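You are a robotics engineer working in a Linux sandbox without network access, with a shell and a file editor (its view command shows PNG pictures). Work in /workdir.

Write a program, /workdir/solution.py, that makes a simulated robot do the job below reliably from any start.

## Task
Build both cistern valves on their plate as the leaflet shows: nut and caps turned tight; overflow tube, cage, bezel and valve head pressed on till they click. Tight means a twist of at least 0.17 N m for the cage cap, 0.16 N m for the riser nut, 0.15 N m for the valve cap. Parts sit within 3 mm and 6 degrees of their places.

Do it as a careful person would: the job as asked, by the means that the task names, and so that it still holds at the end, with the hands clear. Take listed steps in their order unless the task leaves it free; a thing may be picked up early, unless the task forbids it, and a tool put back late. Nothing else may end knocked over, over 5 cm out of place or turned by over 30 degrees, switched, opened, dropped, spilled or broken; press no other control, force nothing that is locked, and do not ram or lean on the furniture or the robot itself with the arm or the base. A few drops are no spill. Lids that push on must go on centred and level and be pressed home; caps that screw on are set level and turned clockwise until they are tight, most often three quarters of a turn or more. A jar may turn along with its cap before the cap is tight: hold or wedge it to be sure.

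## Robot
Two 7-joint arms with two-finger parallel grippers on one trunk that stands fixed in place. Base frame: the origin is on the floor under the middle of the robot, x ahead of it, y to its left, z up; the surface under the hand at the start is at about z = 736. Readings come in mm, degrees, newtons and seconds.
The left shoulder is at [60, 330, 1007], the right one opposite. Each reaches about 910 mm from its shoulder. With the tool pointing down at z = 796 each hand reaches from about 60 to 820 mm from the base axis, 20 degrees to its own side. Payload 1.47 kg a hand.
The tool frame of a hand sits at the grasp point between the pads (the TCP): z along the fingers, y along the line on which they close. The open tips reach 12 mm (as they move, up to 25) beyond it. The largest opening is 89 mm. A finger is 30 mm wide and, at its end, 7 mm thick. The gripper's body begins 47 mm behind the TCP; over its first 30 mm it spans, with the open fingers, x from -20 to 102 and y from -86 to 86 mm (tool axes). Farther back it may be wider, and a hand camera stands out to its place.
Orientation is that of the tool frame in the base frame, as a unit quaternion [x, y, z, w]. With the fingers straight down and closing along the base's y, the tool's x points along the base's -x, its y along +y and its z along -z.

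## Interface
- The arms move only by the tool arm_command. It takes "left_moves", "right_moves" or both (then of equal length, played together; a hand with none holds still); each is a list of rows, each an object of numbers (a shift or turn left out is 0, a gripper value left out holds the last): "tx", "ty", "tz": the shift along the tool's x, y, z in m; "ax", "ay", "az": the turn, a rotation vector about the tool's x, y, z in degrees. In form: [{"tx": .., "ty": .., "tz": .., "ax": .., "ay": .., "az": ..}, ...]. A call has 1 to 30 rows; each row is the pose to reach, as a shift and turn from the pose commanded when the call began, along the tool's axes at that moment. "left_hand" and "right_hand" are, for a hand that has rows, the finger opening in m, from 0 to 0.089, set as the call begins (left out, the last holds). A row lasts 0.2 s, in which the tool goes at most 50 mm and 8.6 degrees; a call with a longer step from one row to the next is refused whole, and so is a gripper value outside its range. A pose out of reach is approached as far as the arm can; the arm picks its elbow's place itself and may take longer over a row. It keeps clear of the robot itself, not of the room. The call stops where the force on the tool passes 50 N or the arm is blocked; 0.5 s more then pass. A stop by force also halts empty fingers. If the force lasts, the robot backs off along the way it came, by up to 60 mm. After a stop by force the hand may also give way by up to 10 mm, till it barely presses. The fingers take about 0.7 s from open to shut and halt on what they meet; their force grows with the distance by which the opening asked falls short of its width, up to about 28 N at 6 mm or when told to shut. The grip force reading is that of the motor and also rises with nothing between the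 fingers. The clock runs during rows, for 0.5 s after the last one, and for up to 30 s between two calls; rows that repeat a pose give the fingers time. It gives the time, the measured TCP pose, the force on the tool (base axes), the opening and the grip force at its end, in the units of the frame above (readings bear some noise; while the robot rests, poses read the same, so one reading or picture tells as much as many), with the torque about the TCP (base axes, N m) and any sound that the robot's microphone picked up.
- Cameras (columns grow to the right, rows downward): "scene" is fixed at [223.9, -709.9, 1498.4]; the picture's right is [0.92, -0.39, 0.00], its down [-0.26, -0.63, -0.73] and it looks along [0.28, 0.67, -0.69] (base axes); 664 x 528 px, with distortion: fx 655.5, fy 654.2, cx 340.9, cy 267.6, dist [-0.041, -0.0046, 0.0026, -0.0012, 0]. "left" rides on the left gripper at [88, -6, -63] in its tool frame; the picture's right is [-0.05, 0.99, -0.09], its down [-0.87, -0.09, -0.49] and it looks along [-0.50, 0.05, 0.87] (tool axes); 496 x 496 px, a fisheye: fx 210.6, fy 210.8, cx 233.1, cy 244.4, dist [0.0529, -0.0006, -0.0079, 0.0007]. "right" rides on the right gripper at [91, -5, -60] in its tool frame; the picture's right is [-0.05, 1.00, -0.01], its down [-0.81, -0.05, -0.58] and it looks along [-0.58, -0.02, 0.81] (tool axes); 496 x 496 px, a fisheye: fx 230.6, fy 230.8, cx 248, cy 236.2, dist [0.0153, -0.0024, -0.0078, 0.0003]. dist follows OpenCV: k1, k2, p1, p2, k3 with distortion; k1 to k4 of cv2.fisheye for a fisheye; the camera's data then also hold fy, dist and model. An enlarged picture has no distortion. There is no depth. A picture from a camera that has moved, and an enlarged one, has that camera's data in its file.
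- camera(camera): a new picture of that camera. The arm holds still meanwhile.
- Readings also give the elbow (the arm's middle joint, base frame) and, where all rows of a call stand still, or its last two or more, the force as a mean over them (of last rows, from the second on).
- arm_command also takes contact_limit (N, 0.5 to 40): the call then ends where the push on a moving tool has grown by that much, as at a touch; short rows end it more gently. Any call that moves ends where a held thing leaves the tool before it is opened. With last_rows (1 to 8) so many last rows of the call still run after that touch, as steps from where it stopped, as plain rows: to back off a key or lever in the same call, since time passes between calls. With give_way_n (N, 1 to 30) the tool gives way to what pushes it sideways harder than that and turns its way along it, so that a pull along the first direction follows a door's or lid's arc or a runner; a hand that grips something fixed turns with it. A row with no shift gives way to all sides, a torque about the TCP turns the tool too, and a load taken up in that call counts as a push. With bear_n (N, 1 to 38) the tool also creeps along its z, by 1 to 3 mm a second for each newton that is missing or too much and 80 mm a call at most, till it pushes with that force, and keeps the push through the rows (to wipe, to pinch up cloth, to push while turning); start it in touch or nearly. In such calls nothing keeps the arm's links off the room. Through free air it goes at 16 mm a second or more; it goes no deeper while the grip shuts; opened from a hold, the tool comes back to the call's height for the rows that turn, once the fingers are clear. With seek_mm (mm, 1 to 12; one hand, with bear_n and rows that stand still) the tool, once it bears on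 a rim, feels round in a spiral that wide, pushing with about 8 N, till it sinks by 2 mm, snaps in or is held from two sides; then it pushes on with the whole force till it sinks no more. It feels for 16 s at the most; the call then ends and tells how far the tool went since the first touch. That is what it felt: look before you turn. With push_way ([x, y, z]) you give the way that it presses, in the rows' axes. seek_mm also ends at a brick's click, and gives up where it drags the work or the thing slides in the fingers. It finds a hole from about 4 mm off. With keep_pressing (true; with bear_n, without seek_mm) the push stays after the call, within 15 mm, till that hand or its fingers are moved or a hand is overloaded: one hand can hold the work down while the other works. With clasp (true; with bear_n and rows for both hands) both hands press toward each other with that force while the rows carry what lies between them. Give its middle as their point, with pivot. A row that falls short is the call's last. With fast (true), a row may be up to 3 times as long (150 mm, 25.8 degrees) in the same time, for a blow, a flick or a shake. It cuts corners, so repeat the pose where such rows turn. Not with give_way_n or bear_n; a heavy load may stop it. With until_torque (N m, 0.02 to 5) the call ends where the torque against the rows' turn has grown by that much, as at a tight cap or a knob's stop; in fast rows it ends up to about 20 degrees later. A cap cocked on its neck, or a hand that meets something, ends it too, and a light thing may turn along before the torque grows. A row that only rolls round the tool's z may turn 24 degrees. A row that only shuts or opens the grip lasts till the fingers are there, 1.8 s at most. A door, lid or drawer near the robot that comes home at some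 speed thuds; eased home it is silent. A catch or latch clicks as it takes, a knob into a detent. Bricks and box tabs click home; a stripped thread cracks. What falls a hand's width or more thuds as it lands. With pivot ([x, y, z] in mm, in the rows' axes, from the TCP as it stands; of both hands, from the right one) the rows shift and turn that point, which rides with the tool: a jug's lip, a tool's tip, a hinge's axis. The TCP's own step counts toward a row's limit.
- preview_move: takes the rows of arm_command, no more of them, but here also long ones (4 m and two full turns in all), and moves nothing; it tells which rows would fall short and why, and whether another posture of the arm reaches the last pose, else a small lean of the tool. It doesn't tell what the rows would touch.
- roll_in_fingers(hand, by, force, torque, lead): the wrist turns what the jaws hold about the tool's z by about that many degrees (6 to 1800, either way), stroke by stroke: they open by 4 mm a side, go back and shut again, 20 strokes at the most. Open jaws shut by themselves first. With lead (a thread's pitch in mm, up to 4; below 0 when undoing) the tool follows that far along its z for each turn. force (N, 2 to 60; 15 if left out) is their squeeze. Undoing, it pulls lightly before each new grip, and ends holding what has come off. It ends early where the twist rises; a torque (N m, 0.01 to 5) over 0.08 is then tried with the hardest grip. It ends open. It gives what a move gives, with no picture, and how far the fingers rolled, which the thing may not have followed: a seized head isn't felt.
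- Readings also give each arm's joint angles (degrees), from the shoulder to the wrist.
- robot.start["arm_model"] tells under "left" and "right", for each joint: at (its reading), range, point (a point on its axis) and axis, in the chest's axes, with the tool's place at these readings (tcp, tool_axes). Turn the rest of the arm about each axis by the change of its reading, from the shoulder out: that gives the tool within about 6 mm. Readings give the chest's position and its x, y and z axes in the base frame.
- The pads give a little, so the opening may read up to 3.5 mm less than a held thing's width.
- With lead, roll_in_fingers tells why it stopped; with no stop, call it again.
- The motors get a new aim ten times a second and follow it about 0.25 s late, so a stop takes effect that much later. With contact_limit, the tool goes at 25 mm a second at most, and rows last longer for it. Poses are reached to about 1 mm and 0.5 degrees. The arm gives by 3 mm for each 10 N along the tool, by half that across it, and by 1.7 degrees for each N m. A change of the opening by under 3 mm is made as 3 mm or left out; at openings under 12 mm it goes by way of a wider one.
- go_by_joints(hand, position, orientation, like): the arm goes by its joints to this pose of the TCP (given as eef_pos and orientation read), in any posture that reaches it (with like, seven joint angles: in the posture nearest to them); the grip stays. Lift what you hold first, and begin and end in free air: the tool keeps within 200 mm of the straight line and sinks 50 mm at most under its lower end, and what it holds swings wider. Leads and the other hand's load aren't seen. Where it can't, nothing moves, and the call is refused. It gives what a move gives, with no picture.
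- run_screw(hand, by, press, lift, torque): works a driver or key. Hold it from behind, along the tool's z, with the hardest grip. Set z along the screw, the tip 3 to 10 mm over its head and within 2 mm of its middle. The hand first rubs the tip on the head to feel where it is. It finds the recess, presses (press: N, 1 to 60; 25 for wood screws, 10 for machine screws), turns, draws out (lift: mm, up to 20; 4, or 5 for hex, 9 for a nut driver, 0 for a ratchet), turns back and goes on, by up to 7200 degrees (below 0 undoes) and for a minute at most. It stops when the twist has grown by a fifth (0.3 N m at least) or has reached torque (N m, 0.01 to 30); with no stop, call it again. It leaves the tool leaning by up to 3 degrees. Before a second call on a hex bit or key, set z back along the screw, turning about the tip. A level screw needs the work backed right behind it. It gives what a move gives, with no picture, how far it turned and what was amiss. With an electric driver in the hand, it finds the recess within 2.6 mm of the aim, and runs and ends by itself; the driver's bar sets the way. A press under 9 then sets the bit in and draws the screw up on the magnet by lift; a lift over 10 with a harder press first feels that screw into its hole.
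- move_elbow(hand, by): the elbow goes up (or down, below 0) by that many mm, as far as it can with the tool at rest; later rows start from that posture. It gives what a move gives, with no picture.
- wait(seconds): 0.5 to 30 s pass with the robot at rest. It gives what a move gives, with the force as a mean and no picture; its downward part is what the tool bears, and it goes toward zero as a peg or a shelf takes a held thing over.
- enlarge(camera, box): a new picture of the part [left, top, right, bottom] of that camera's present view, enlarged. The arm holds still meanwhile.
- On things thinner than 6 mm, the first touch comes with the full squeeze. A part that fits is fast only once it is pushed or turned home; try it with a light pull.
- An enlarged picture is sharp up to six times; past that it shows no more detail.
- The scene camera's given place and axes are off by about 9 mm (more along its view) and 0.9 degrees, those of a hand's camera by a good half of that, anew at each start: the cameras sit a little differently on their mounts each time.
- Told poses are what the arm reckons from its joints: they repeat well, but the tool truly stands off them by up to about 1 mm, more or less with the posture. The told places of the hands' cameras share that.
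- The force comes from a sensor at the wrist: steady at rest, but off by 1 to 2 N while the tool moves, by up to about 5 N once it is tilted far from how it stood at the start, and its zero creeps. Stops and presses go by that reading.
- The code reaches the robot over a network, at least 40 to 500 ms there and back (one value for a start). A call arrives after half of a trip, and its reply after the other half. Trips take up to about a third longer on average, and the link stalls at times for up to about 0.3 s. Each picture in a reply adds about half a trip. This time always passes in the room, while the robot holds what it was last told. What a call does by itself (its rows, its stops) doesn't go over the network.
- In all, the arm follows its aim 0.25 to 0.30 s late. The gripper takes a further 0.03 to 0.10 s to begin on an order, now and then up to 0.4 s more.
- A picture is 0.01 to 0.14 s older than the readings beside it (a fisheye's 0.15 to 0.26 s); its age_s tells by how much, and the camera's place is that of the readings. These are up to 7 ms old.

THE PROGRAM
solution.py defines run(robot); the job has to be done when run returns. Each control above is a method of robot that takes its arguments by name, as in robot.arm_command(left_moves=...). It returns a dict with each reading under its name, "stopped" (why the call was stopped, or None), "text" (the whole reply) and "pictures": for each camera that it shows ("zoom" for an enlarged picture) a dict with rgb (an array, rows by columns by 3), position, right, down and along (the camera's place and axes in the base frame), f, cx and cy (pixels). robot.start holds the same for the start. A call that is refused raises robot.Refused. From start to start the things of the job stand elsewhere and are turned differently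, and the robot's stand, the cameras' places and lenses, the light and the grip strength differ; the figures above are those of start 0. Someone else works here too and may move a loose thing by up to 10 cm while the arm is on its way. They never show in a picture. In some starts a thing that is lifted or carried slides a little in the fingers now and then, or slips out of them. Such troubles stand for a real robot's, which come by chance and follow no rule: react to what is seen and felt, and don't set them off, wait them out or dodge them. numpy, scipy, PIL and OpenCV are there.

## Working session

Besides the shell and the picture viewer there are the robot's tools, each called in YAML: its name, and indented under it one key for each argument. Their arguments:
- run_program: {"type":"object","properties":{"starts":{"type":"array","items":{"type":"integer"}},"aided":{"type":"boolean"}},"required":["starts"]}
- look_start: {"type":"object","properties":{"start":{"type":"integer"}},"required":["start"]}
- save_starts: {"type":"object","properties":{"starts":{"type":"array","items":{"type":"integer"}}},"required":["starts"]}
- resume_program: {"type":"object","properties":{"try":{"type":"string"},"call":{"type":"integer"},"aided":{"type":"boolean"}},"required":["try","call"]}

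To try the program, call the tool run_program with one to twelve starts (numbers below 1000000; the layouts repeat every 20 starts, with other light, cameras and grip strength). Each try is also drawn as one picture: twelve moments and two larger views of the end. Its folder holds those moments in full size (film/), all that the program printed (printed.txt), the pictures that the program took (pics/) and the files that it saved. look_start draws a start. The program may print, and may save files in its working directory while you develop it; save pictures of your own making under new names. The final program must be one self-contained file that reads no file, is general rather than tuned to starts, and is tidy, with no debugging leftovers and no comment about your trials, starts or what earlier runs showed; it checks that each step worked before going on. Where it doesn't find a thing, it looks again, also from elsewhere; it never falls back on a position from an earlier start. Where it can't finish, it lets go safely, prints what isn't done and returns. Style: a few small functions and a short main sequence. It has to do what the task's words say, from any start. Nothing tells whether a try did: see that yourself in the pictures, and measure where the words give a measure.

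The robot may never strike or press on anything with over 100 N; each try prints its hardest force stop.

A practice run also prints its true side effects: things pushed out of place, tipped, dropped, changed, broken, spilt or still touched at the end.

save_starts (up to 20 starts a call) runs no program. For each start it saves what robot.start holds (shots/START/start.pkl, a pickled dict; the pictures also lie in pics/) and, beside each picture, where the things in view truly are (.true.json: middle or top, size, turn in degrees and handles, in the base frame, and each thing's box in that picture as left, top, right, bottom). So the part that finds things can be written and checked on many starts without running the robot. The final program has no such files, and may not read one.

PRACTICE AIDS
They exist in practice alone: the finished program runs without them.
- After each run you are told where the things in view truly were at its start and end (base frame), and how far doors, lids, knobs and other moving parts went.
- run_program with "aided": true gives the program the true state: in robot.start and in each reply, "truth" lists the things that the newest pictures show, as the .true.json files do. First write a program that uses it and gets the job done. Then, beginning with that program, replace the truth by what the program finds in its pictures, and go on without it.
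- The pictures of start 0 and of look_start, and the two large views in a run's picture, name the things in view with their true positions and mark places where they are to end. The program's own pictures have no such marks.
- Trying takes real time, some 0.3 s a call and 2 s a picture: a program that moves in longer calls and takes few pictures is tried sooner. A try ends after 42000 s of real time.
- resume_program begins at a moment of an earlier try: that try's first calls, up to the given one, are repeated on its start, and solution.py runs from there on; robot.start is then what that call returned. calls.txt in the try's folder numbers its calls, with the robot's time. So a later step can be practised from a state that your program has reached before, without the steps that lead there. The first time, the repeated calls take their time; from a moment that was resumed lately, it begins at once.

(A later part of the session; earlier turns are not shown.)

```bash
cd /workdir && wc -l src/* dev/* && cat src/1_parts.py src/2_vision.py
```

```text
   280 src/1_parts.py
   152 src/2_vision.py
   246 src/3_arm.py
   121 src/4_survey.py
   136 src/5_work.py
   177 src/6_hands.py
   143 src/7_fit.py
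   106 dev/base0.py
    38 dev/cal0.py
     3 dev/cal1.pkl
   115 dev/core0.py
    23 dev/det0.py
    16 dev/det1.py
    77 dev/fitprof.py
    85 dev/hooks.py
     4 dev/log.sh
    22 dev/m_a.py
     6 dev/m_ready.py
    15 dev/m_rub.py
    37 dev/m_x.py
    31 dev/off0.py
     9 dev/oldcal.pkl
    20 dev/oldcal.py
    62 dev/prof.py
    24 dev/prof0.py
    20 dev/rec.py
    17 dev/stitch0.py
     4 dev/sub.py
    20 dev/view.py
  2009 total
"""Builds the fill valve and the flush valve on their plate, in the leaflet's order.

Every part is a body of revolution. It is found, and later measured in the hand, by fitting its
outline to the edges in the hand cameras' pictures. Units: mm, degrees, newtons, base frame.
"""
import itertools
from dataclasses import dataclass, replace

import cv2
import numpy as np
from scipy import ndimage
from scipy.optimize import least_squares
from scipy.spatial import ConvexHull, cKDTree
from scipy.spatial.transform import Rotation

UP = np.array([0, 0, 1.0])
FLAT = np.array([1, 1, 0.0])


class Trouble(Exception):
    """A step did not go as it should."""


# ---------------------------------------------------------------- geometry

def norm(v):
    return np.linalg.norm(v, axis=-1)


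def unit(v):
    return v / np.maximum(norm(v), 1e-9)[..., None]


def turn(vector):
    return Rotation.from_rotvec(vector, degrees=True).as_matrix()


def turn_vector(matrix):
    return Rotation.from_matrix(matrix).as_rotvec(degrees=True)


def swing(a, b):
    """The shortest turn from direction a to direction b, as a vector."""
    axis = np.cross(a, b)
    return unit(axis) * np.degrees(np.arctan2(norm(axis), a @ b))


def heading(angle):
    return np.array([np.cos(np.radians(angle)), np.sin(np.radians(angle)), 0])


def bearing(v):
    return np.degrees(np.arctan2(v[1], v[0]))


def wrap(angle, period=360):
    return (angle + period / 2) % period - period / 2


def frame(z, x):
    y = unit(np.cross(z, x))
    return np.array([np.cross(y, unit(z)), y, unit(z)]).T


def grid(xs, ys, zs):
    return np.stack(np.meshgrid(xs, ys, zs, indexing="ij"), -1).reshape(-1, 3)


# ---------------------------------------------------------------- the parts

class Shape:
    """A body of revolution, from closed sections of (radius, height[, chamfer]) corners."""

    def __init__(self, *sections):
        loops = []
        for section in sections:
            points = np.array([corner[:2] for corner in section], float)
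            loop = []
            for a, b, c, corner in zip(np.roll(points, 1, 0), points, np.roll(points, -1, 0), section):
                loop += [b + corner[2] * unit(end - b) for end in (a, c)] if corner[2:] else [b]
            loops.append(np.array(loop))
        self.corner = np.vstack(loops)
        self.side = np.vstack([np.roll(loop, -1, 0) - loop for loop in loops])
        self.normal = unit(self.side)[:, ::-1] * [1, -1]
        self.last_normal = unit(np.vstack([loop - np.roll(loop, 1, 0) for loop in loops]))[:, ::-1] * [1, -1]
        self.radius, self.height = self.corner.max(0)
        self.skin = np.array([r * heading(angle) + z * UP
                              for r, z in self.along_sides(np.ceil(norm(self.side) / 6))[1]
                              for angle in np.linspace(0, 360, int(r) + 2)[1:]])

    def along_sides(self, counts):
        counts = counts.astype(int)
        side = np.repeat(np.arange(len(counts)), counts)
        share = np.concatenate([(np.arange(n) + 0.5) / max(n, 1) for n in counts])
        return side, self.corner[side] + share[:, None] * self.side[side]

    def radius_between(self, low, high):
        ends = np.sort([self.corner[:, 1], self.corner[:, 1] + self.side[:, 1]], 0)
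        return self.corner[(ends[1] > low) & (ends[0] < high), 0].max()

    def hides(self, points, eye):
        """Which lines of sight from the points to the eye pass through the shape."""
        ray, start = unit(eye - points)[:, None], points[:, None]
        (r0, z0), (dr, dz) = self.corner.T, self.side.T
        dz = np.where(abs(dz) < 0.01, 0.01, dz)
        r, dr = r0 + dr / dz * (start[..., 2] - z0), dr / dz * ray[..., 2]
        a = (ray * ray) @ FLAT - dr * dr + 1e-12
        b = (ray * start) @ FLAT - r * dr
        square = b * b - a * ((start * start) @ FLAT - r * r)
        way = (np.sqrt(abs(square)) * np.array([1, -1])[:, None, None] - b) / a
        share = (start[..., 2] + way * ray[..., 2] - z0) / dz
        return ((square > 0) & (way > 0.3) & (share > 0) & (share < 1)).any((0, 2))

    def outline(self, distance, height, count):
        """Points and tangents of the edges seen from (distance, 0, height), and which are contours."""
        angle = np.arange(count) * 2 * np.pi / count
        cos, sin = np.cos(angle), np.sin(angle)
        r, z = self.corner.T[..., None]
        one, other = [n[:, :1] * (distance * cos - r) + n[:, 1:] * (height - z) > 0
                      for n in (self.normal, self.last_normal)]
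        i, j = np.nonzero((one | other) & (r > 0))
        edges = [np.c_[r[i, 0] * cos[j], r[i, 0] * sin[j], z[i, 0], -sin[j], cos[j], 0 * j, (one ^ other)[i, j]]]
        i, at = self.along_sides(np.where(self.normal[:, 0] > 0.3, norm(self.side) * count / 120, 0))
        (r, z), (dr, dz) = at.T, unit(self.side[i]).T
        cos = (r + dr / dz * (height - z)) / max(distance, 1e-6)
        for sin in np.sqrt(abs(1 - cos * cos)) * [[1], [-1]]:
            edges.append(np.c_[r * cos, r * sin, z, dr * cos, dr * sin, dz, r > 0][abs(cos) < 1])
        edges = np.vstack(edges)
        edges = edges[~self.hides(edges[:, :3], np.array([distance, 0, height]))]
        return edges[:, :3], edges[:, 3:6], edges[:, 6] > 0


def ring(inner, outer, height, chamfer=0.8):
    return Shape([(inner, 0, chamfer), (outer, 0, chamfer), (outer, height), (inner, height)])


SHAPES = {
    "seat": Shape([(30, 6), (30, 0), (35.7, 0), (35.7, 8), (32.55, 8), (32.55, 16.15, 1.3), (28.5, 16.15, 1.8),
                   (28.5, 6.15), (19.3, 6.15)]),
    "outlet": Shape([(0, 6), (19.3, 6.15), (0, 6.15)]),
    "inlet": Shape([(0, 0), (15.2, 0), (15.2, 18.1), (8.7, 18.1), (8.7, 56.6), (6.5, 56.6), (6.5, 18), (0, 18)]),
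    "cone washer": Shape([(9.25, 0, 0.6), (14.4, 0), (14.4, 5.5), (13.15, 7.55), (9.25, 7.55)]),
    "outlet seal": Shape([(11.1, 0), (27.75, 0, 1.2), (27.75, 3.7), (14.25, 3.7), (14.25, 17.1), (11.1, 17.1, 0.85)]),
    "grit filter": Shape([(0, 0), (5.55, 0, 0.9), (5.55, 11.4), (8.05, 11.4, 0.5), (8.05, 20.8), (6.5, 20.8),
                          (0, 20.8)]),
    "overflow tube": Shape([(7, 0), (10.55, 0, 0.7), (10.55, 11.8), (13.5, 11.8), (13.5, 23), (18.3, 23, 0.4),
                            (18.3, 26.5), (13.5, 26.5), (13.5, 103.9, 1), (11.5, 103.9), (11.5, 14), (7, 14)]),
    "riser pipe": Shape([(9.15, 0, 0.85), (14.8, 0), (14.8, 3.15), (12.3, 3.15), (12.3, 90, 0.75), (9.15, 90)]),
    "half flush float": ring(14, 21.15, 25),
    "riser nut": Shape([(15.75, 0, 0.8), (19.55, 0), (19.55, 22.7, 0.9), (12.8, 22.7), (12.8, 19.6), (15.75, 19.6)]),
    "float spacer": ring(14, 17.3, 17.1),
    "float stop": ring(13.05, 16.5, 13.3),
    "full flush float": ring(14, 21.15, 17.1),
    "fill float": ring(13, 25.95, 40, 1.45),
    "valve cage": Shape([(32.6, 0, 0.6), (35.6, 0), (35.6, 10.5), (32.6, 10.5)],
                        [(22.45, 37.1), (25, 37.1), (25, 98.5), (20.85, 107.5), (20.85, 117.3), (18.3, 117.3),
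                         (18.3, 102.5), (22.45, 98)]),
    "valve head": Shape([(12.7, 0, 0.85), (15.85, 0), (15.85, 12.6), (18.2, 14.6), (18.2, 28.8, 0.7),
                         (14.9, 28.8, 0.8), (14.9, 17.2), (0, 17.2), (0, 13.2), (12.7, 13.2)]),
    "cage cap": Shape([(21.5, 0, 0.9), (24.95, 0), (24.95, 14.5), (13.4, 14.5), (13.4, 23.9, 0.55), (7.75, 23.9),
                       (7.75, 11.1), (21.5, 11.1)]),
    "diaphragm": Shape([(0, 0), (14.45, 0, 1.2), (14.45, 4), (6.15, 4), (6.15, 15.2), (0, 15.2)]),
    "button bezel": Shape([(14.7, 0), (17.35, 0), (17.35, 9.3), (23.05, 11.5), (23.05, 26.4), (23.75, 26.4),
                           (23.75, 28.7), (20.5, 28.7), (20.5, 12.5), (0, 12.5), (0, 9.5), (14.7, 9.5)]),
    "valve cap": Shape([(18.75, 0, 0.8), (21.95, 0), (21.95, 17.1), (0, 17.1), (0, 14.5), (18.75, 14.5)]),
    "ring button": ring(11.15, 19.2, 22.8),
    "centre button": Shape([(0, 0), (10.55, 0, 0.8), (10.55, 26.3, 1.3), (0, 26.3)]),
}
TINTS = {  # log red/green and log blue/green against the plate; the other parts are white, grey or black
    "outlet seal": (0.9, -0.15), "grit filter": (-0.27, -0.33), "half flush float": (-0.17, 0.33),
    "float spacer": (0.3, -1.15), "float stop": (0.6, -0.6), "full flush float": (-0.34, -0.5),
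    "fill float": (-0.43, -0.07), "diaphragm": (0.9, -0.2), "valve cap": (-0.44, 0.48), "ring button": (0.17, -0.16),
}
RUBBER = {"cone washer": 4.3, "outlet seal": 8, "diaphragm": 4}  # by how much the fingers squeeze them
PITCH = 2  # of the threads
CAGE_REST = (45.5, 5)  # where the lying cage bears at its wide end (radius, height)


@dataclass(frozen=True)
class Step:
    """One part's turn in the leaflet."""
    name: str
    post: str  # what it is centred on
    level: float  # its lower face above the plate, once home
    hold: float  # how far below its top the fingertips reach
    rest: float = 0  # how far above home it stops by itself
    push: float = 4  # N that it may take to go home
    clicks: bool = False
    torque: float = 0  # N m, if it screws on


LEAFLET = [
    Step("cone washer", "inlet", 19, 6),
    Step("outlet seal", "outlet", 7, 12.5, 10, 22),
    Step("grit filter", "inlet", 45.6, 7.5, 3, 20),
    Step("overflow tube", "outlet seal", 12.6, 30, 5, 42, clicks=True),
    Step("riser pipe", "inlet", 26.6, 30),
    Step("half flush float", "overflow tube", 41, 9),
    Step("riser nut", "riser pipe", 10.6, 7, 10, torque=0.16),
    Step("float spacer", "overflow tube", 66.2, 13),
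    Step("float stop", "riser pipe", 33.3, 6),
    Step("full flush float", "overflow tube", 83.3, 13),
    Step("fill float", "riser pipe", 46.6, 25),
    Step("valve cage", "seat", 8.6, 45, 2, 42, clicks=True),
    Step("valve head", "riser pipe", 102.4, 16, 6.5, 42, clicks=True),
    Step("cage cap", "valve cage", 115.4, 21, 4, torque=0.17),
    Step("diaphragm", "valve head", 119.6, 5.5),
    Step("button bezel", "cage cap", 129.9, 16, 4, 42, clicks=True),
    Step("valve cap", "valve head", 120.3, 14, 4, torque=0.15),
    Step("ring button", "button bezel", 142.4, 6),
    Step("centre button", "ring button", 142.4, 6),
]


@dataclass(frozen=True)
class Body:
    """A part at a place: the middle of its lower face, the way to its top, and the kit's size."""
    name: str
    foot: np.ndarray
    axis: np.ndarray
    scale: float
    squash: tuple = (0, 0, 0)  # which way, and by what share, the fingers flatten it

    @property
    def shape(self):
        return SHAPES[self.name]

    @property
    def height(self):
        return self.shape.height * self.scale

    @property
    def radius(self):
        return self.shape.radius * self.scale

    @property
    def middle(self):
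        return self.foot + self.axis * self.height / 2

    @property
    def top(self):
        return self.foot + self.axis * self.height

    @property
    def upright(self):
        return self.axis[2] > 0.9

    @property
    def axes(self):
        return frame(self.axis, np.array([0.7, 0.3, 0.65]))

    @property
    def skin(self):
        return self.foot + self.scale * self.shape.skin @ self.axes.T

    def moved(self, shift, rotation=np.eye(3)):
        return replace(self, foot=rotation @ self.foot + shift, axis=rotation @ self.axis, squash=rotation @ self.squash)

    def hides(self, points, eye):
        own = self.axes / self.scale
        return self.shape.hides((points - self.foot) @ own, (eye - self.foot) @ own)

    def outline(self, eye, count):
        axes = frame(self.axis, eye - self.foot + 1e-6)
        distance, _, height = (eye - self.foot) @ axes / self.scale
        points, tangents, contour = self.shape.outline(distance, height, count)
        axes = axes - np.outer(self.squash, unit(np.array(self.squash)) @ axes)
        return self.foot + self.scale * points @ axes.T, tangents @ axes.T, contour


def lying(name, scale, angle):
    """The part at rest on its side, with its middle over the origin and its top toward the angle."""
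    shape = SHAPES[name]
    corners = np.vstack([shape.corner, CAGE_REST]) if name == "valve cage" else shape.corner
    faces = ConvexHull(corners).equations
    faces = faces[faces[:, 0] > 0.5]
    rises = -faces[:, 1] * shape.height / 2 - faces[:, 2]
    across, along, _ = faces[rises.argmin()]
    axis = across * heading(angle) - along * UP
    return Body(name, scale * (rises.min() * UP - axis * shape.height / 2), axis, scale)


# ---------------------------------------------------------------- seeing

PIXEL = 0.6  # mm a pixel at which outlines are searched for


@dataclass(eq=False)
class View:
    """A pinhole picture, with the camera's place and what rides in front of it: the hand and its load."""
    image: np.ndarray
    eye: np.ndarray
    axes: np.ndarray
    focal: float
    centre: np.ndarray
    riders: list
    white: np.ndarray
    directions: np.ndarray = None

    def project(self, points):
        local = (points - self.eye) @ self.axes
        return local[..., :2] / local[..., 2:] * self.focal + self.centre

    def sample(self, image, points, outside=np.nan):
        return cv2.remap(image, self.project(points).astype("f"), None, cv2.INTER_LINEAR, borderValue=(outside,) * 3)

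    def edge_map(self, near):
        """For each pixel, how clear an edge is and which way it runs (as a doubled angle)."""
        if self.directions is None:
            size = max(1, PIXEL * self.focal / ((near - self.eye) @ self.axes[:, 2]))
            image = cv2.GaussianBlur(self.image, (0, 0), 0.6 * size)
            slope = (cv2.Sobel(image, -1, 1, 0) + 1j * cv2.Sobel(image, -1, 0, 1)) * np.float32(size / 8)
            square = np.nan_to_num((slope ** 2).sum(2) * (image.mean(2) + 25) ** -2)
            square /= abs(square) + 0.03 ** 2
            self.directions = cv2.GaussianBlur(np.dstack([square.real, square.imag]), (0, 0), size)
        return self.directions

    def shows(self, points, others=()):
        shown = (self.sample(self.image, points[None])[0, :, 0] >= 0) & ((points - self.eye) @ self.axes[:, 2] > 0)
        for thing in (*self.riders, *others):
            shown[shown] = ~thing.hides(points[shown], self.eye)
        return shown

    def outline(self, body, others=(), count=48):
        """The body's edge points that this view can show, their tangents and weights."""
        points, tangents, contour = body.outline(self.eye, count)
        shown = self.shows(points, others)
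        return points[shown], tangents[shown], np.where(contour[shown], 1, 0.25)

    def edges(self, points, tangents, span):
        """The way across the outline at each point, how far off the nearest edge is, and how clear."""
        across = unit(np.cross(points - self.eye, tangents))
        step = max(span / 8, 0.6 * np.median((points - self.eye) @ self.axes[:, 2]) / self.focal)
        offsets = np.arange(-9, 10) * step
        line = points[:, None] + offsets[:, None] * across[:, None]
        values = sum(self.sample(self.image, line + k * tangents[:, None]) for k in (-0.6, 0, 0.6)) / 3
        change = np.nan_to_num(norm(values[:, 2:] - values[:, :-2]) / (values.mean((1, 2))[:, None] + 25))
        a, b, c = change[:, :-2], change[:, 1:-1], change[:, 2:]
        peaks = b * (b >= np.maximum(a, c))
        best = np.arange(len(points)), (peaks * np.exp(-(offsets[2:-2] / span) ** 2)).argmax(1)
        fine = np.clip(0.5 * (c - a) / (2 * b - a - c + 1e-9), -1, 1)
        return across, offsets[2:-2][best[1]] + step * fine[best], np.minimum(peaks[best] / 0.08, 1) ** 2

    def tint(self, points):
        red, green, blue = np.log(np.median(np.nan_to_num(self.sample(self.image, points[None])[0]), 0) + 8)
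        return np.array([red - green, blue - green])

    def off_colour(self, body, others=()):
        """How far the picture's colour is from the body's, in multiples of the usual spread."""
        points, tint = body.skin[self.shows(body.skin, (body, *others))], np.array(TINTS.get(body.name, (0.05, -0.05)))
        return norm(self.tint(points) - self.white - tint) / (0.08 + 0.25 * norm(tint)) if len(points) else 0


def mosaic(views, level):
    """Joins pictures taken from one place into one that looks straight down."""
    eye = views[0].eye
    xs, ys = np.arange(360, -190, -PIXEL), np.arange(330, -330, -PIXEL)
    points = (grid(xs, ys, [level - eye[2]]) + eye).reshape(len(xs), len(ys), 3)
    inset = np.minimum(np.arange(496), np.arange(496)[::-1])
    feather = np.clip(np.minimum.outer(inset, inset) - 1, 0, 25).astype("f")
    image = total = 0
    for view in views:
        weight = view.sample(feather, points, 0)[..., None]
        image, total = image + weight * view.sample(view.image, points, 0), total + weight
    return View(image / np.where(total > 0, total, np.nan), eye, frame(-UP, heading(-90)), (eye[2] - level) / PIXEL,
                np.array([ys[0], xs[0]]) / PIXEL, views[0].riders, views[0].white)


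def scan(body, views, shifts, others=()):
    """For each of the body's shifted places, how well the edges there run along its outline."""
    scores, total = np.zeros(len(shifts)), 10
    for view in views:
        points, tangents, weights = view.outline(body, others, 24)
        if len(points):
            way = (unit(view.project(points + tangents) - view.project(points)) @ [1, 1j]) ** 2
            found = view.sample(view.edge_map(body.middle), points + shifts[:, None], 0)
            scores -= (found[..., 0] * way.real + found[..., 1] * way.imag) @ weights
            total += weights.sum()
    return scores / total


def search(body, views, shifts):
    """The best of the shifted places: (score, body)."""
    scores = scan(body, views, shifts)
    return scores.max(), body.moved(shifts[scores.argmax()])


def fit(body, views, shift, tilt=0, others=()):
    """Draws the outline onto the edges; gives the share of it that then lies on edges, and the body.

    Shift (to the picture's right, ahead, up) and tilt say how far off the first guess may be.
    """
    ways = np.kron(np.eye(2), frame(UP, views[0].axes[:, 0]))
    trust = ways / (np.array([*shift, tilt, tilt, tilt]) + 1e-3) ** 2 @ ways.T
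    change, match = np.zeros(6), 0
    for span in (2, 1.4, 1, 0.7, 0.5, 0.5):
        matrix, vector, match, total = trust.copy(), -trust @ change, 0, 10
        for view in views:
            points, tangents, weights = view.outline(body, others)
            if len(points):
                across, offsets, clear = view.edges(points, tangents, span)
                slopes = np.c_[across, np.radians(np.cross(points - body.middle, across))]
                match, total = match + weights @ (clear * np.exp(-(offsets / 0.5) ** 2)), total + weights.sum()
                weights = 4 * weights * clear / (1 + (3 * offsets / span) ** 2) ** 2
                matrix += slopes.T * weights @ slopes
                vector += slopes.T @ (weights * offsets)
        step = np.linalg.solve(matrix, vector)
        change, match = change + step, match / total
        axis = turn(step[3:6]) @ body.axis
        body = replace(body, foot=body.middle + step[:3] - axis * body.height / 2, axis=axis)
    return match, body


def locate(body, views, shifts, shift, tilt, others=()):
    """Fits the body where it is expected and at the likeliest of the shifted places: (match, body)."""
    scores, fits = scan(body, views, shifts, others), []
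    for _ in range(5):
        best = shifts[scores.argmax()]
        scores[norm(shifts - best) < 1.3] = -1
        fits.append(fit(body.moved(best), views, shift, tilt, others))
    near, far = fit(body, views, shift, tilt, others), max(fits, key=first)
    return far if far[0] > near[0] + 0.05 else near


def around(reach, rise=0, step=1.0):
    """Shifts to all sides, and up and down."""
    ways = [step * np.arange(-(limit // step), limit // step + 1) for limit in (reach, reach, rise)]
    return grid(*ways)


def first(pair):
    return pair[0]
```

```bash
cd /workdir && cat src/3_arm.py src/4_survey.py
```

```text
# ---------------------------------------------------------------- the arms

OPEN = 88.0
PALM = -46.0  # along the tool, from the TCP


def fingertip(width):
    """How far the tips reach beyond the TCP at this opening."""
    return np.sqrt(55 ** 2 - (width / 2 - 9) ** 2) - 30


@dataclass(frozen=True)
class Hand:
    """The gripper at a pose and an opening, as a set of boxes."""
    at: np.ndarray
    axes: np.ndarray
    width: float

    @property
    def boxes(self):
        half, tip = self.width / 2, fingertip(self.width)
        finger = np.array([[(-15, half, tip - 8), (15, half + 7, tip)],
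                           [(-16, half, tip - 42), (16, half + 13, tip - 8)],
                           [(-18, half, -80), (18, 53 + 0.76 * half, tip - 42)]])
        rest = [[(-20, -50, -80), (29, 50, PALM)], [(-55, -45, -135), (75, 45, -80)],
                [(70, -32, -105), (116, 24, -56)], [(-55, -55, -300), (55, 55, -135)]]
        return np.vstack([finger, np.sort(finger * [1, -1, 1], 1), rest])

    @property
    def lowest(self):
        return self.at[2] + (self.boxes * self.axes[2]).min(1).sum(1).min()

    def moved(self, shift, rotation=np.eye(3)):
        return Hand(rotation @ self.at + shift, rotation @ self.axes, self.width)

    def back(self, way):
        return self.moved(-way * self.axes[:, 2])

    def opened(self, by):
        return replace(self, width=min(OPEN, self.width + by))

    def gap(self, points, limit=40):
        """The least distance to the points; below zero if one is inside."""
        local = (points - self.at) @ self.axes
        local = local[(abs(local - [30, 0, -137]) < np.array([86, 87, 163]) + limit).all(1), None]
        low, high = self.boxes.transpose(1, 0, 2)
        out = np.maximum(low - local, local - high)
        return (norm(np.maximum(out, 0)) + np.minimum(out.max(2), 0)).min(initial=limit)

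    def hides(self, points, eye):
        start, way = (eye - self.at) @ self.axes, (points - eye) @ self.axes + 1e-9
        cuts = (self.boxes[:6] + [[-1], [1]] - start) / way[:, None, None]
        return (np.maximum(cuts.min(2).max(2), 0) < np.minimum(cuts.max(2).min(2), 1)).any(1)


def pointing_down(angle, lean=0):
    """Tool axes with the camera toward the angle and the fingers leaning toward the camera's side."""
    return frame(-UP, heading(angle)) @ turn([0, lean, 0])


class Arm:
    """One arm with its camera, and what it holds."""

    def __init__(self, robot, name):
        self.robot, self.name, self.side = robot, name, 1 if name == "left" else -1
        self.shoulder = np.array([60, 330 * self.side, robot.start["chest position"][2]])
        self.held = None  # a Body, in the tool's frame
        self.clicks = 0  # how many it has heard, less the pops of parts that came loose
        self.read(robot.start)
        self.aim = self.hand  # the commanded pose, which the measured one wavers around
        self.lens = robot.start["pictures"][name]
        self.eye = (self.lens["position"] - self.hand.at) @ self.hand.axes
        self.sight = self.hand.axes.T @ camera_axes(self.lens)
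        self.mount = np.zeros(6)  # how the camera truly sits: shift and turn in its own axes
        self.white = np.zeros(2)  # the tint that it gives the plate

    def read(self, reply):
        self.reply = reply
        self.hand = Hand(np.array(reply[self.name + "_eef_pos"]),
                         Rotation.from_quat(reply[self.name + "_orientation"]).as_matrix(),
                         reply[self.name + "_grip_width"])
        self.force, self.moment = np.array(reply[self.name + "_force"]), np.array(reply[self.name + "_moment"])
        heard = str(reply.get("heard"))
        self.clicks += ("snap" in heard or "click" in heard) - ("pop" in heard)
        return reply

    def holds(self, body):
        self.held = body.moved(-self.hand.at @ self.hand.axes, self.hand.axes.T)

    @property
    def load(self):
        return self.held and self.held.moved(self.hand.at, self.hand.axes)

    def slack(self, hand):
        """How much farther the wrist could be from the shoulder."""
        wrist = (hand.back(247).at - self.shoulder) @ hand.axes
        return 645 - np.hypot(wrist[2], norm(wrist[:2]) - 76)

    def leeway(self, hand):
        """How much nearer the wrist could come to the trunk or to the other arm's shoulder."""
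        wrist = hand.back(247).at[:2]
        return min(norm(wrist) - 240, norm(wrist - self.shoulder[:2] * [1, -1]) - 360, norm(wrist - self.shoulder[:2]) - 170)

    def within_reach(self, hand):
        for _ in range(4):
            hand = hand.moved(unit((hand.at - self.shoulder) * FLAT) * min(0, self.slack(hand)))
        return hand

    def bend(self, hand):
        """The angle between the forearm and the tool, with the elbow up."""
        wrist = hand.back(247).at - self.shoulder
        wrist -= 76 * frame(hand.axes[:, 2], wrist)[:, 0]
        drop = np.degrees(np.arccos(min(1, (norm(wrist) ** 2 + 351 ** 2 - 298 ** 2) / (702 * norm(wrist))))) + 13
        return norm(swing(turn(drop * unit(np.cross(UP, wrist))) @ unit(wrist), hand.axes[:, 2]))

    def attitude(self, hand):
        """The tool's lean from straight down (x, y) and its roll against the way from the shoulder."""
        lean = swing(-UP, hand.axes[:, 2])
        roll = bearing(turn(-lean) @ hand.axes[:, 0]) - bearing(hand.at - self.shoulder)
        middle = 25 * self.side * np.sign(self.reply[self.name + "_joint angles"][6])
        return lean + UP * (middle + wrap(roll - middle))

    def between(self, start, end, shares):
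        """Poses on the straight way between two, rolling the way that the wrist can."""
        a, b = [self.attitude(hand) + UP * bearing(hand.at - self.shoulder) for hand in (start, end)]
        return [Hand(start.at + s * (end.at - start.at), turn((a + s * (b - a)) * FLAT)
                     @ pointing_down(a[2] + s * (b[2] - a[2])), end.width) for s in shares]

    def path(self, *hands):
        """The rows' poses from here through the given ones."""
        poses = []
        for start, end in zip((self.aim, *hands), hands):
            tenth = self.between(start, end, [0.1])[0]
            count = int(max(norm(end.at - start.at) / 45, 10 * norm(turn_vector(start.axes.T @ tenth.axes)) / 7.5)) + 1
            poses += self.between(start, end, np.arange(1, count + 1) / count)
        return [self.within_reach(pose) for pose in poses]

    def rows(self, poses):
        at, axes = self.aim.at, self.aim.axes
        steps = [np.r_[(pose.at - at) @ axes / 1000, turn_vector(axes.T @ pose.axes)].tolist() for pose in poses]
        return {self.name + "_moves": [dict(zip(("tx", "ty", "tz", "ax", "ay", "az"), step)) for step in steps]}

    def follow(self, poses, width=None, **options):
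        """Runs through the poses; tells whether something stopped the arm."""
        if width is not None:
            options[self.name + "_hand"] = float(np.clip(width, 0, OPEN)) / 1000
        for i in range(0, len(poses), 22):
            stopped = self.read(self.robot.arm_command(**self.rows(poses[i:i + 22]), **options))["stopped"]
            self.aim = self.hand if stopped or "bear_n" in options else poses[i:i + 22][-1]
            if stopped:
                return True
        return False

    def go(self, *hands, width=None):
        poses = self.path(*hands)
        stopped = self.follow(poses + 2 * poses[-1:], width)
        miss = norm(self.hand.at - poses[-1].at)
        self.aim = self.between(self.aim, self.hand, [0.3 if miss < 2 else 1])[0]
        if stopped or miss > 8:
            raise Trouble(f"the {self.name} arm did not get where it should")

    def untwist(self, height):
        """If the joints have wound up toward their ends, unwinds them at that height, near the shoulder."""
        joints = np.array(self.reply[self.name + "_joint angles"])
        if (abs(joints[[0, 2, 4]]) > [115, 115, 140]).any() or joints[5] < 0:
            way, back = bearing(self.hand.at - self.shoulder), self.aim
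            hand = Hand((self.shoulder + 450 * heading(way)) * FLAT + height * UP, pointing_down(way), back.width)
            self.aim = self.hand
            self.follow(self.path(hand))
            self.read(self.robot.go_by_joints(hand=self.name, position=hand.at.tolist(),
                                              orientation=Rotation.from_matrix(hand.axes).as_quat().tolist(),
                                              like=[-self.side * way, 10, 0, 100, 0, 70, 0]))
            self.aim = self.hand
            self.go(back.moved((height - back.at[2]) / 2 * UP), back)

    def line(self, goal, step):
        """Poses on the straight way to the goal, so many mm apart."""
        count = int(norm(goal.at - self.aim.at) / step) + 1
        return self.between(self.aim, goal, np.arange(1, count + 1) / count)

    def feel(self, goal, force, step):
        """Goes slowly to the goal; tells whether it touched something on the way."""
        return self.follow(self.line(goal, step), contact_limit=force)

    def grip(self, width):
        self.follow([self.aim], width)

    def clasp(self):
        """Shuts the fingers on something fixed, giving way to it."""
        self.follow([self.aim] * 3, 0, give_way_n=1)

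    @property
    def strain(self):
        """The force on the hand, with its tipping torque counted as a side force on top of a valve."""
        return self.force + np.cross(self.moment, UP) / 0.15

    def press(self, force, floor=0):
        """Pushes straight down until it takes that force, clicks or the TCP is at the floor; then eases off.

        The arm bends outward under the push, which each step makes up for.
        """
        start, rest, clicks = self.aim, self.strain, self.clicks
        outward = unit((start.at - self.shoulder) * FLAT)
        for _ in range(40):
            push = self.strain - rest
            if self.clicks != clicks or push[2] > force or self.hand.at[2] < floor + 0.5:
                break
            sideways = (0.15 * push + 0.3 * (start.at - self.hand.at)) * FLAT - 0.25 * outward * (push[2] > 2)
            self.follow([self.aim.moved(sideways - min(2, self.hand.at[2] - floor) * UP)])
        self.follow(self.line(start.moved((self.hand.at - start.at) * UP), 3))

    def seek(self):
        """Bears lightly and feels round until the hand sinks."""
        self.follow([self.aim] * 3, bear_n=6, seek_mm=4)

    def enlarge(self, way, spread):
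        """A picture in that direction from the camera, reaching so many degrees to each side."""
        way, lens = way @ self.hand.axes @ self.sight, self.lens
        angle = np.arctan2(norm(way[:2]), way[2])
        pixel = unit(way[:2]) * lens["f"] * angle * (1 + lens["dist"][0] * angle ** 2) + [lens["cx"], lens["cy"]]
        half = lens["f"] * np.radians(spread)
        box = np.clip(np.r_[pixel - half, pixel + half], [0, 0, 20, 20], [476, 476, 496, 496])
        picture = self.robot.enlarge(camera=self.name, box=box.astype(int).tolist())["pictures"]["zoom"]
        axes = camera_axes(picture)
        return View(cv2.GaussianBlur(picture["rgb"].astype("f"), (0, 0), 0.8),
                    picture["position"] + axes @ self.mount[:3], axes @ turn(self.mount[3:]), picture["f"],
                    np.array([picture["cx"], picture["cy"]]) - 0.5,
                    [self.hand, self.load] if self.held else [self.hand], self.white)

    def look(self, body, margin=10):
        """An enlarged picture of the place where the body should be."""
        camera = self.hand.at + self.hand.axes @ self.eye
        rays = unit(body.skin - camera)
        way = unit(rays.min(0) + rays.max(0))
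        return self.enlarge(way, np.degrees(np.arccos((rays @ way).min()) + margin / norm(body.middle - camera)))

    def overview(self, level):
        """A wide picture of the table under the camera."""
        ways = [turn([side, 0, 0]) @ turn([0, -ahead, 0]) @ -UP for side in (-29, 0, 29) for ahead in (-6, 25)]
        return mosaic([self.enlarge(way, 17.5) for way in ways], level)


def camera_axes(picture):
    return np.array([picture["right"], picture["down"], picture["along"]]).T


# ---------------------------------------------------------------- what lies where

CELL = 1.5
PLATE = grid(np.linspace(-117.3, 126.7, 50), np.linspace(-57.2, 57.2, 24), [0])  # from between its two posts
PLATE_HEIGHT = 10


def bare_table(views, ground):
    """Which of the ground points show as smooth table in some view."""
    bare = np.zeros(ground.shape[:2], bool)
    for view in views:
        edges = norm(view.sample(view.edge_map(ground[0, 0]), ground)) + 0 * view.sample(view.image, ground)[..., 0]
        labels = ndimage.label(ndimage.binary_erosion(edges < 0.15 + 3 * np.nanmedian(edges)))[0]
        bare |= ndimage.binary_dilation(labels == np.bincount(labels.ravel())[1:].argmax() + 1, iterations=2)
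    return bare


def grown(mask, by):
    if by < 0:
        return ~grown(~mask, -by)
    return ndimage.distance_transform_edt(~mask) * CELL <= by


def rests(name, scale, fallen):
    """The ways in which a part can rest on the origin."""
    upright = Body(name, np.zeros(3), UP, scale)
    return [upright] + [lying(name, scale, angle) for angle in range(0, 360 * fallen, 4 if upright.height > 60 else 8)]


def sightings(poses, views, cells, covered):
    """The likeliest places of a part among the cells: [(match, body, the view that shows it best)]."""
    found = []
    for pose in poses:
        places = cells
        for end in () if pose.upright else (pose.foot, pose.top):
            places = places[covered(places + 0.8 * end)]
        patches = (places[:, :2] // 70) @ [100, 1]
        for patch in np.unique(patches):
            shifts = places[patches == patch]
            body = pose.moved(shifts.mean(0))
            near = sorted(views, key=lambda view: norm(view.eye - body.foot))[:4]
            near = [view for view in near if view.shows(body.middle[None])[0]]
            found += [(*search(body, near[:2], shifts - shifts.mean(0)), near)] if near else []
    return [(*fit(body, near[:3], *leeway(body)), near[0]) for _, body, near in sorted(found, key=first)[-10:]]


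def leeway(body):
    """How far the place and the tilt of a part on the table may be off its first guess."""
    return ((3, 3, 0.7), 0) if body.upright else ((3, 3, 3), 5)


class Bench:
    """What is known of the table and of the things on it."""

    def __init__(self):
        self.level, self.scale = 740.0, 1.0
        self.fitted, self.loose = {}, {}
        self.clutter = self.spots = np.zeros((0, 3))

    @property
    def plate(self):
        seat, inlet = self.fitted["seat"].foot, self.fitted["inlet"].foot
        return (seat + inlet) / 2 + self.scale * PLATE @ frame(UP, seat - inlet).T

    def obstacles(self, *but):
        bodies = [body for name, body in {**self.fitted, **self.loose}.items() if name not in but]
        return np.vstack([self.clutter] + [body.skin for body in bodies])

    def home(self, step):
        """The part of this step where it belongs."""
        level = self.level + (PLATE_HEIGHT + step.level) * self.scale
        return Body(step.name, self.fitted[step.post].top * FLAT + level * UP, UP, self.scale)

    def stack(self, body):
        """The other fitted things on the same axis."""
        return [other for other in self.fitted.values()
                if other.name != body.name and norm((other.foot - body.foot) * FLAT) < 30]

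    def recentre(self, post):
        """Notes where a fitted thing was just seen, and the rest of its valve with it."""
        for body in self.stack(post):
            self.fitted[body.name] = replace(body, foot=post.foot * FLAT + body.foot * UP, axis=UP)
        self.fitted[post.name] = replace(post, foot=post.foot * FLAT + self.fitted[post.name].foot * UP)

    def take_stock(self, views, names):
        """Finds the named parts in the overviews, and what else there is to keep clear of."""
        xs, ys = np.arange(190, 1040, CELL), np.arange(-750, 750, CELL)
        ground = grid(xs, ys, [self.level]).reshape(len(xs), len(ys), 3)
        bare = ~grown(grown(~bare_table(views, ground), -2), 2)
        plate = cKDTree(self.plate[:, :2]).query(ground[..., :2], distance_upper_bound=4)[0] < 4
        large = grown(grown(~bare & ~plate, -60), 64)
        covered = grown(grown(~bare & ~plate & ~large, 18), -16)
        cells, wide = ground[grown(covered, -4)], grown(covered, 3)

        def is_covered(points):
            return wide[tuple(np.clip(((points - ground[0, 0])[:, :2] / CELL).astype(int), 0, [len(xs) - 1, len(ys) - 1]).T)]

        guesses = []
        for name in names:
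            poses = rests(name, self.scale, SHAPES[name].height > 95)
            for match, body, view in sightings(poses, views, cells, is_covered):
                guesses.append((match - 0.03 * view.off_colour(body) ** 2, body))
        for score, body in sorted(guesses, key=first, reverse=True):
            if score > 0.15 and body.name not in self.loose and not any(overlap(body, b) for b in self.loose.values()):
                self.loose[body.name] = body

        known = cKDTree(np.vstack([self.plate] + [body.skin for body in self.loose.values()])[:, :2])
        odd = ground[::3, ::3][(~bare & ~large)[::3, ::3]]
        odd = odd[known.query(odd[:, :2])[0] > 14] + 13 * UP
        depth = np.cumsum(ndimage.maximum_filter1d(large, 30, 1) & (xs[:, None] > self.plate[:, 0].max()), 0) * CELL
        leaflet = (ground + 2.4 * depth[..., None] * UP)[::3, ::8][((depth > 0) & (depth < 120))[::3, ::8]]
        self.clutter = np.vstack([self.plate, odd, leaflet[abs(leaflet[:, 1] - self.plate[:, 1].mean()) < 450]])
        self.spots = ground[::16, ::16][grown(~large & ~plate, -45)[::16, ::16]]


def overlap(a, b):
    """Whether two parts would have to be in each other."""
    cores = [np.linspace(body.foot, body.top, 9)[2:-2] * FLAT for body in (a, b)]
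    return norm(cores[0][:, None] - cores[1]).min() < 0.6 * (a.radius + b.radius)
```

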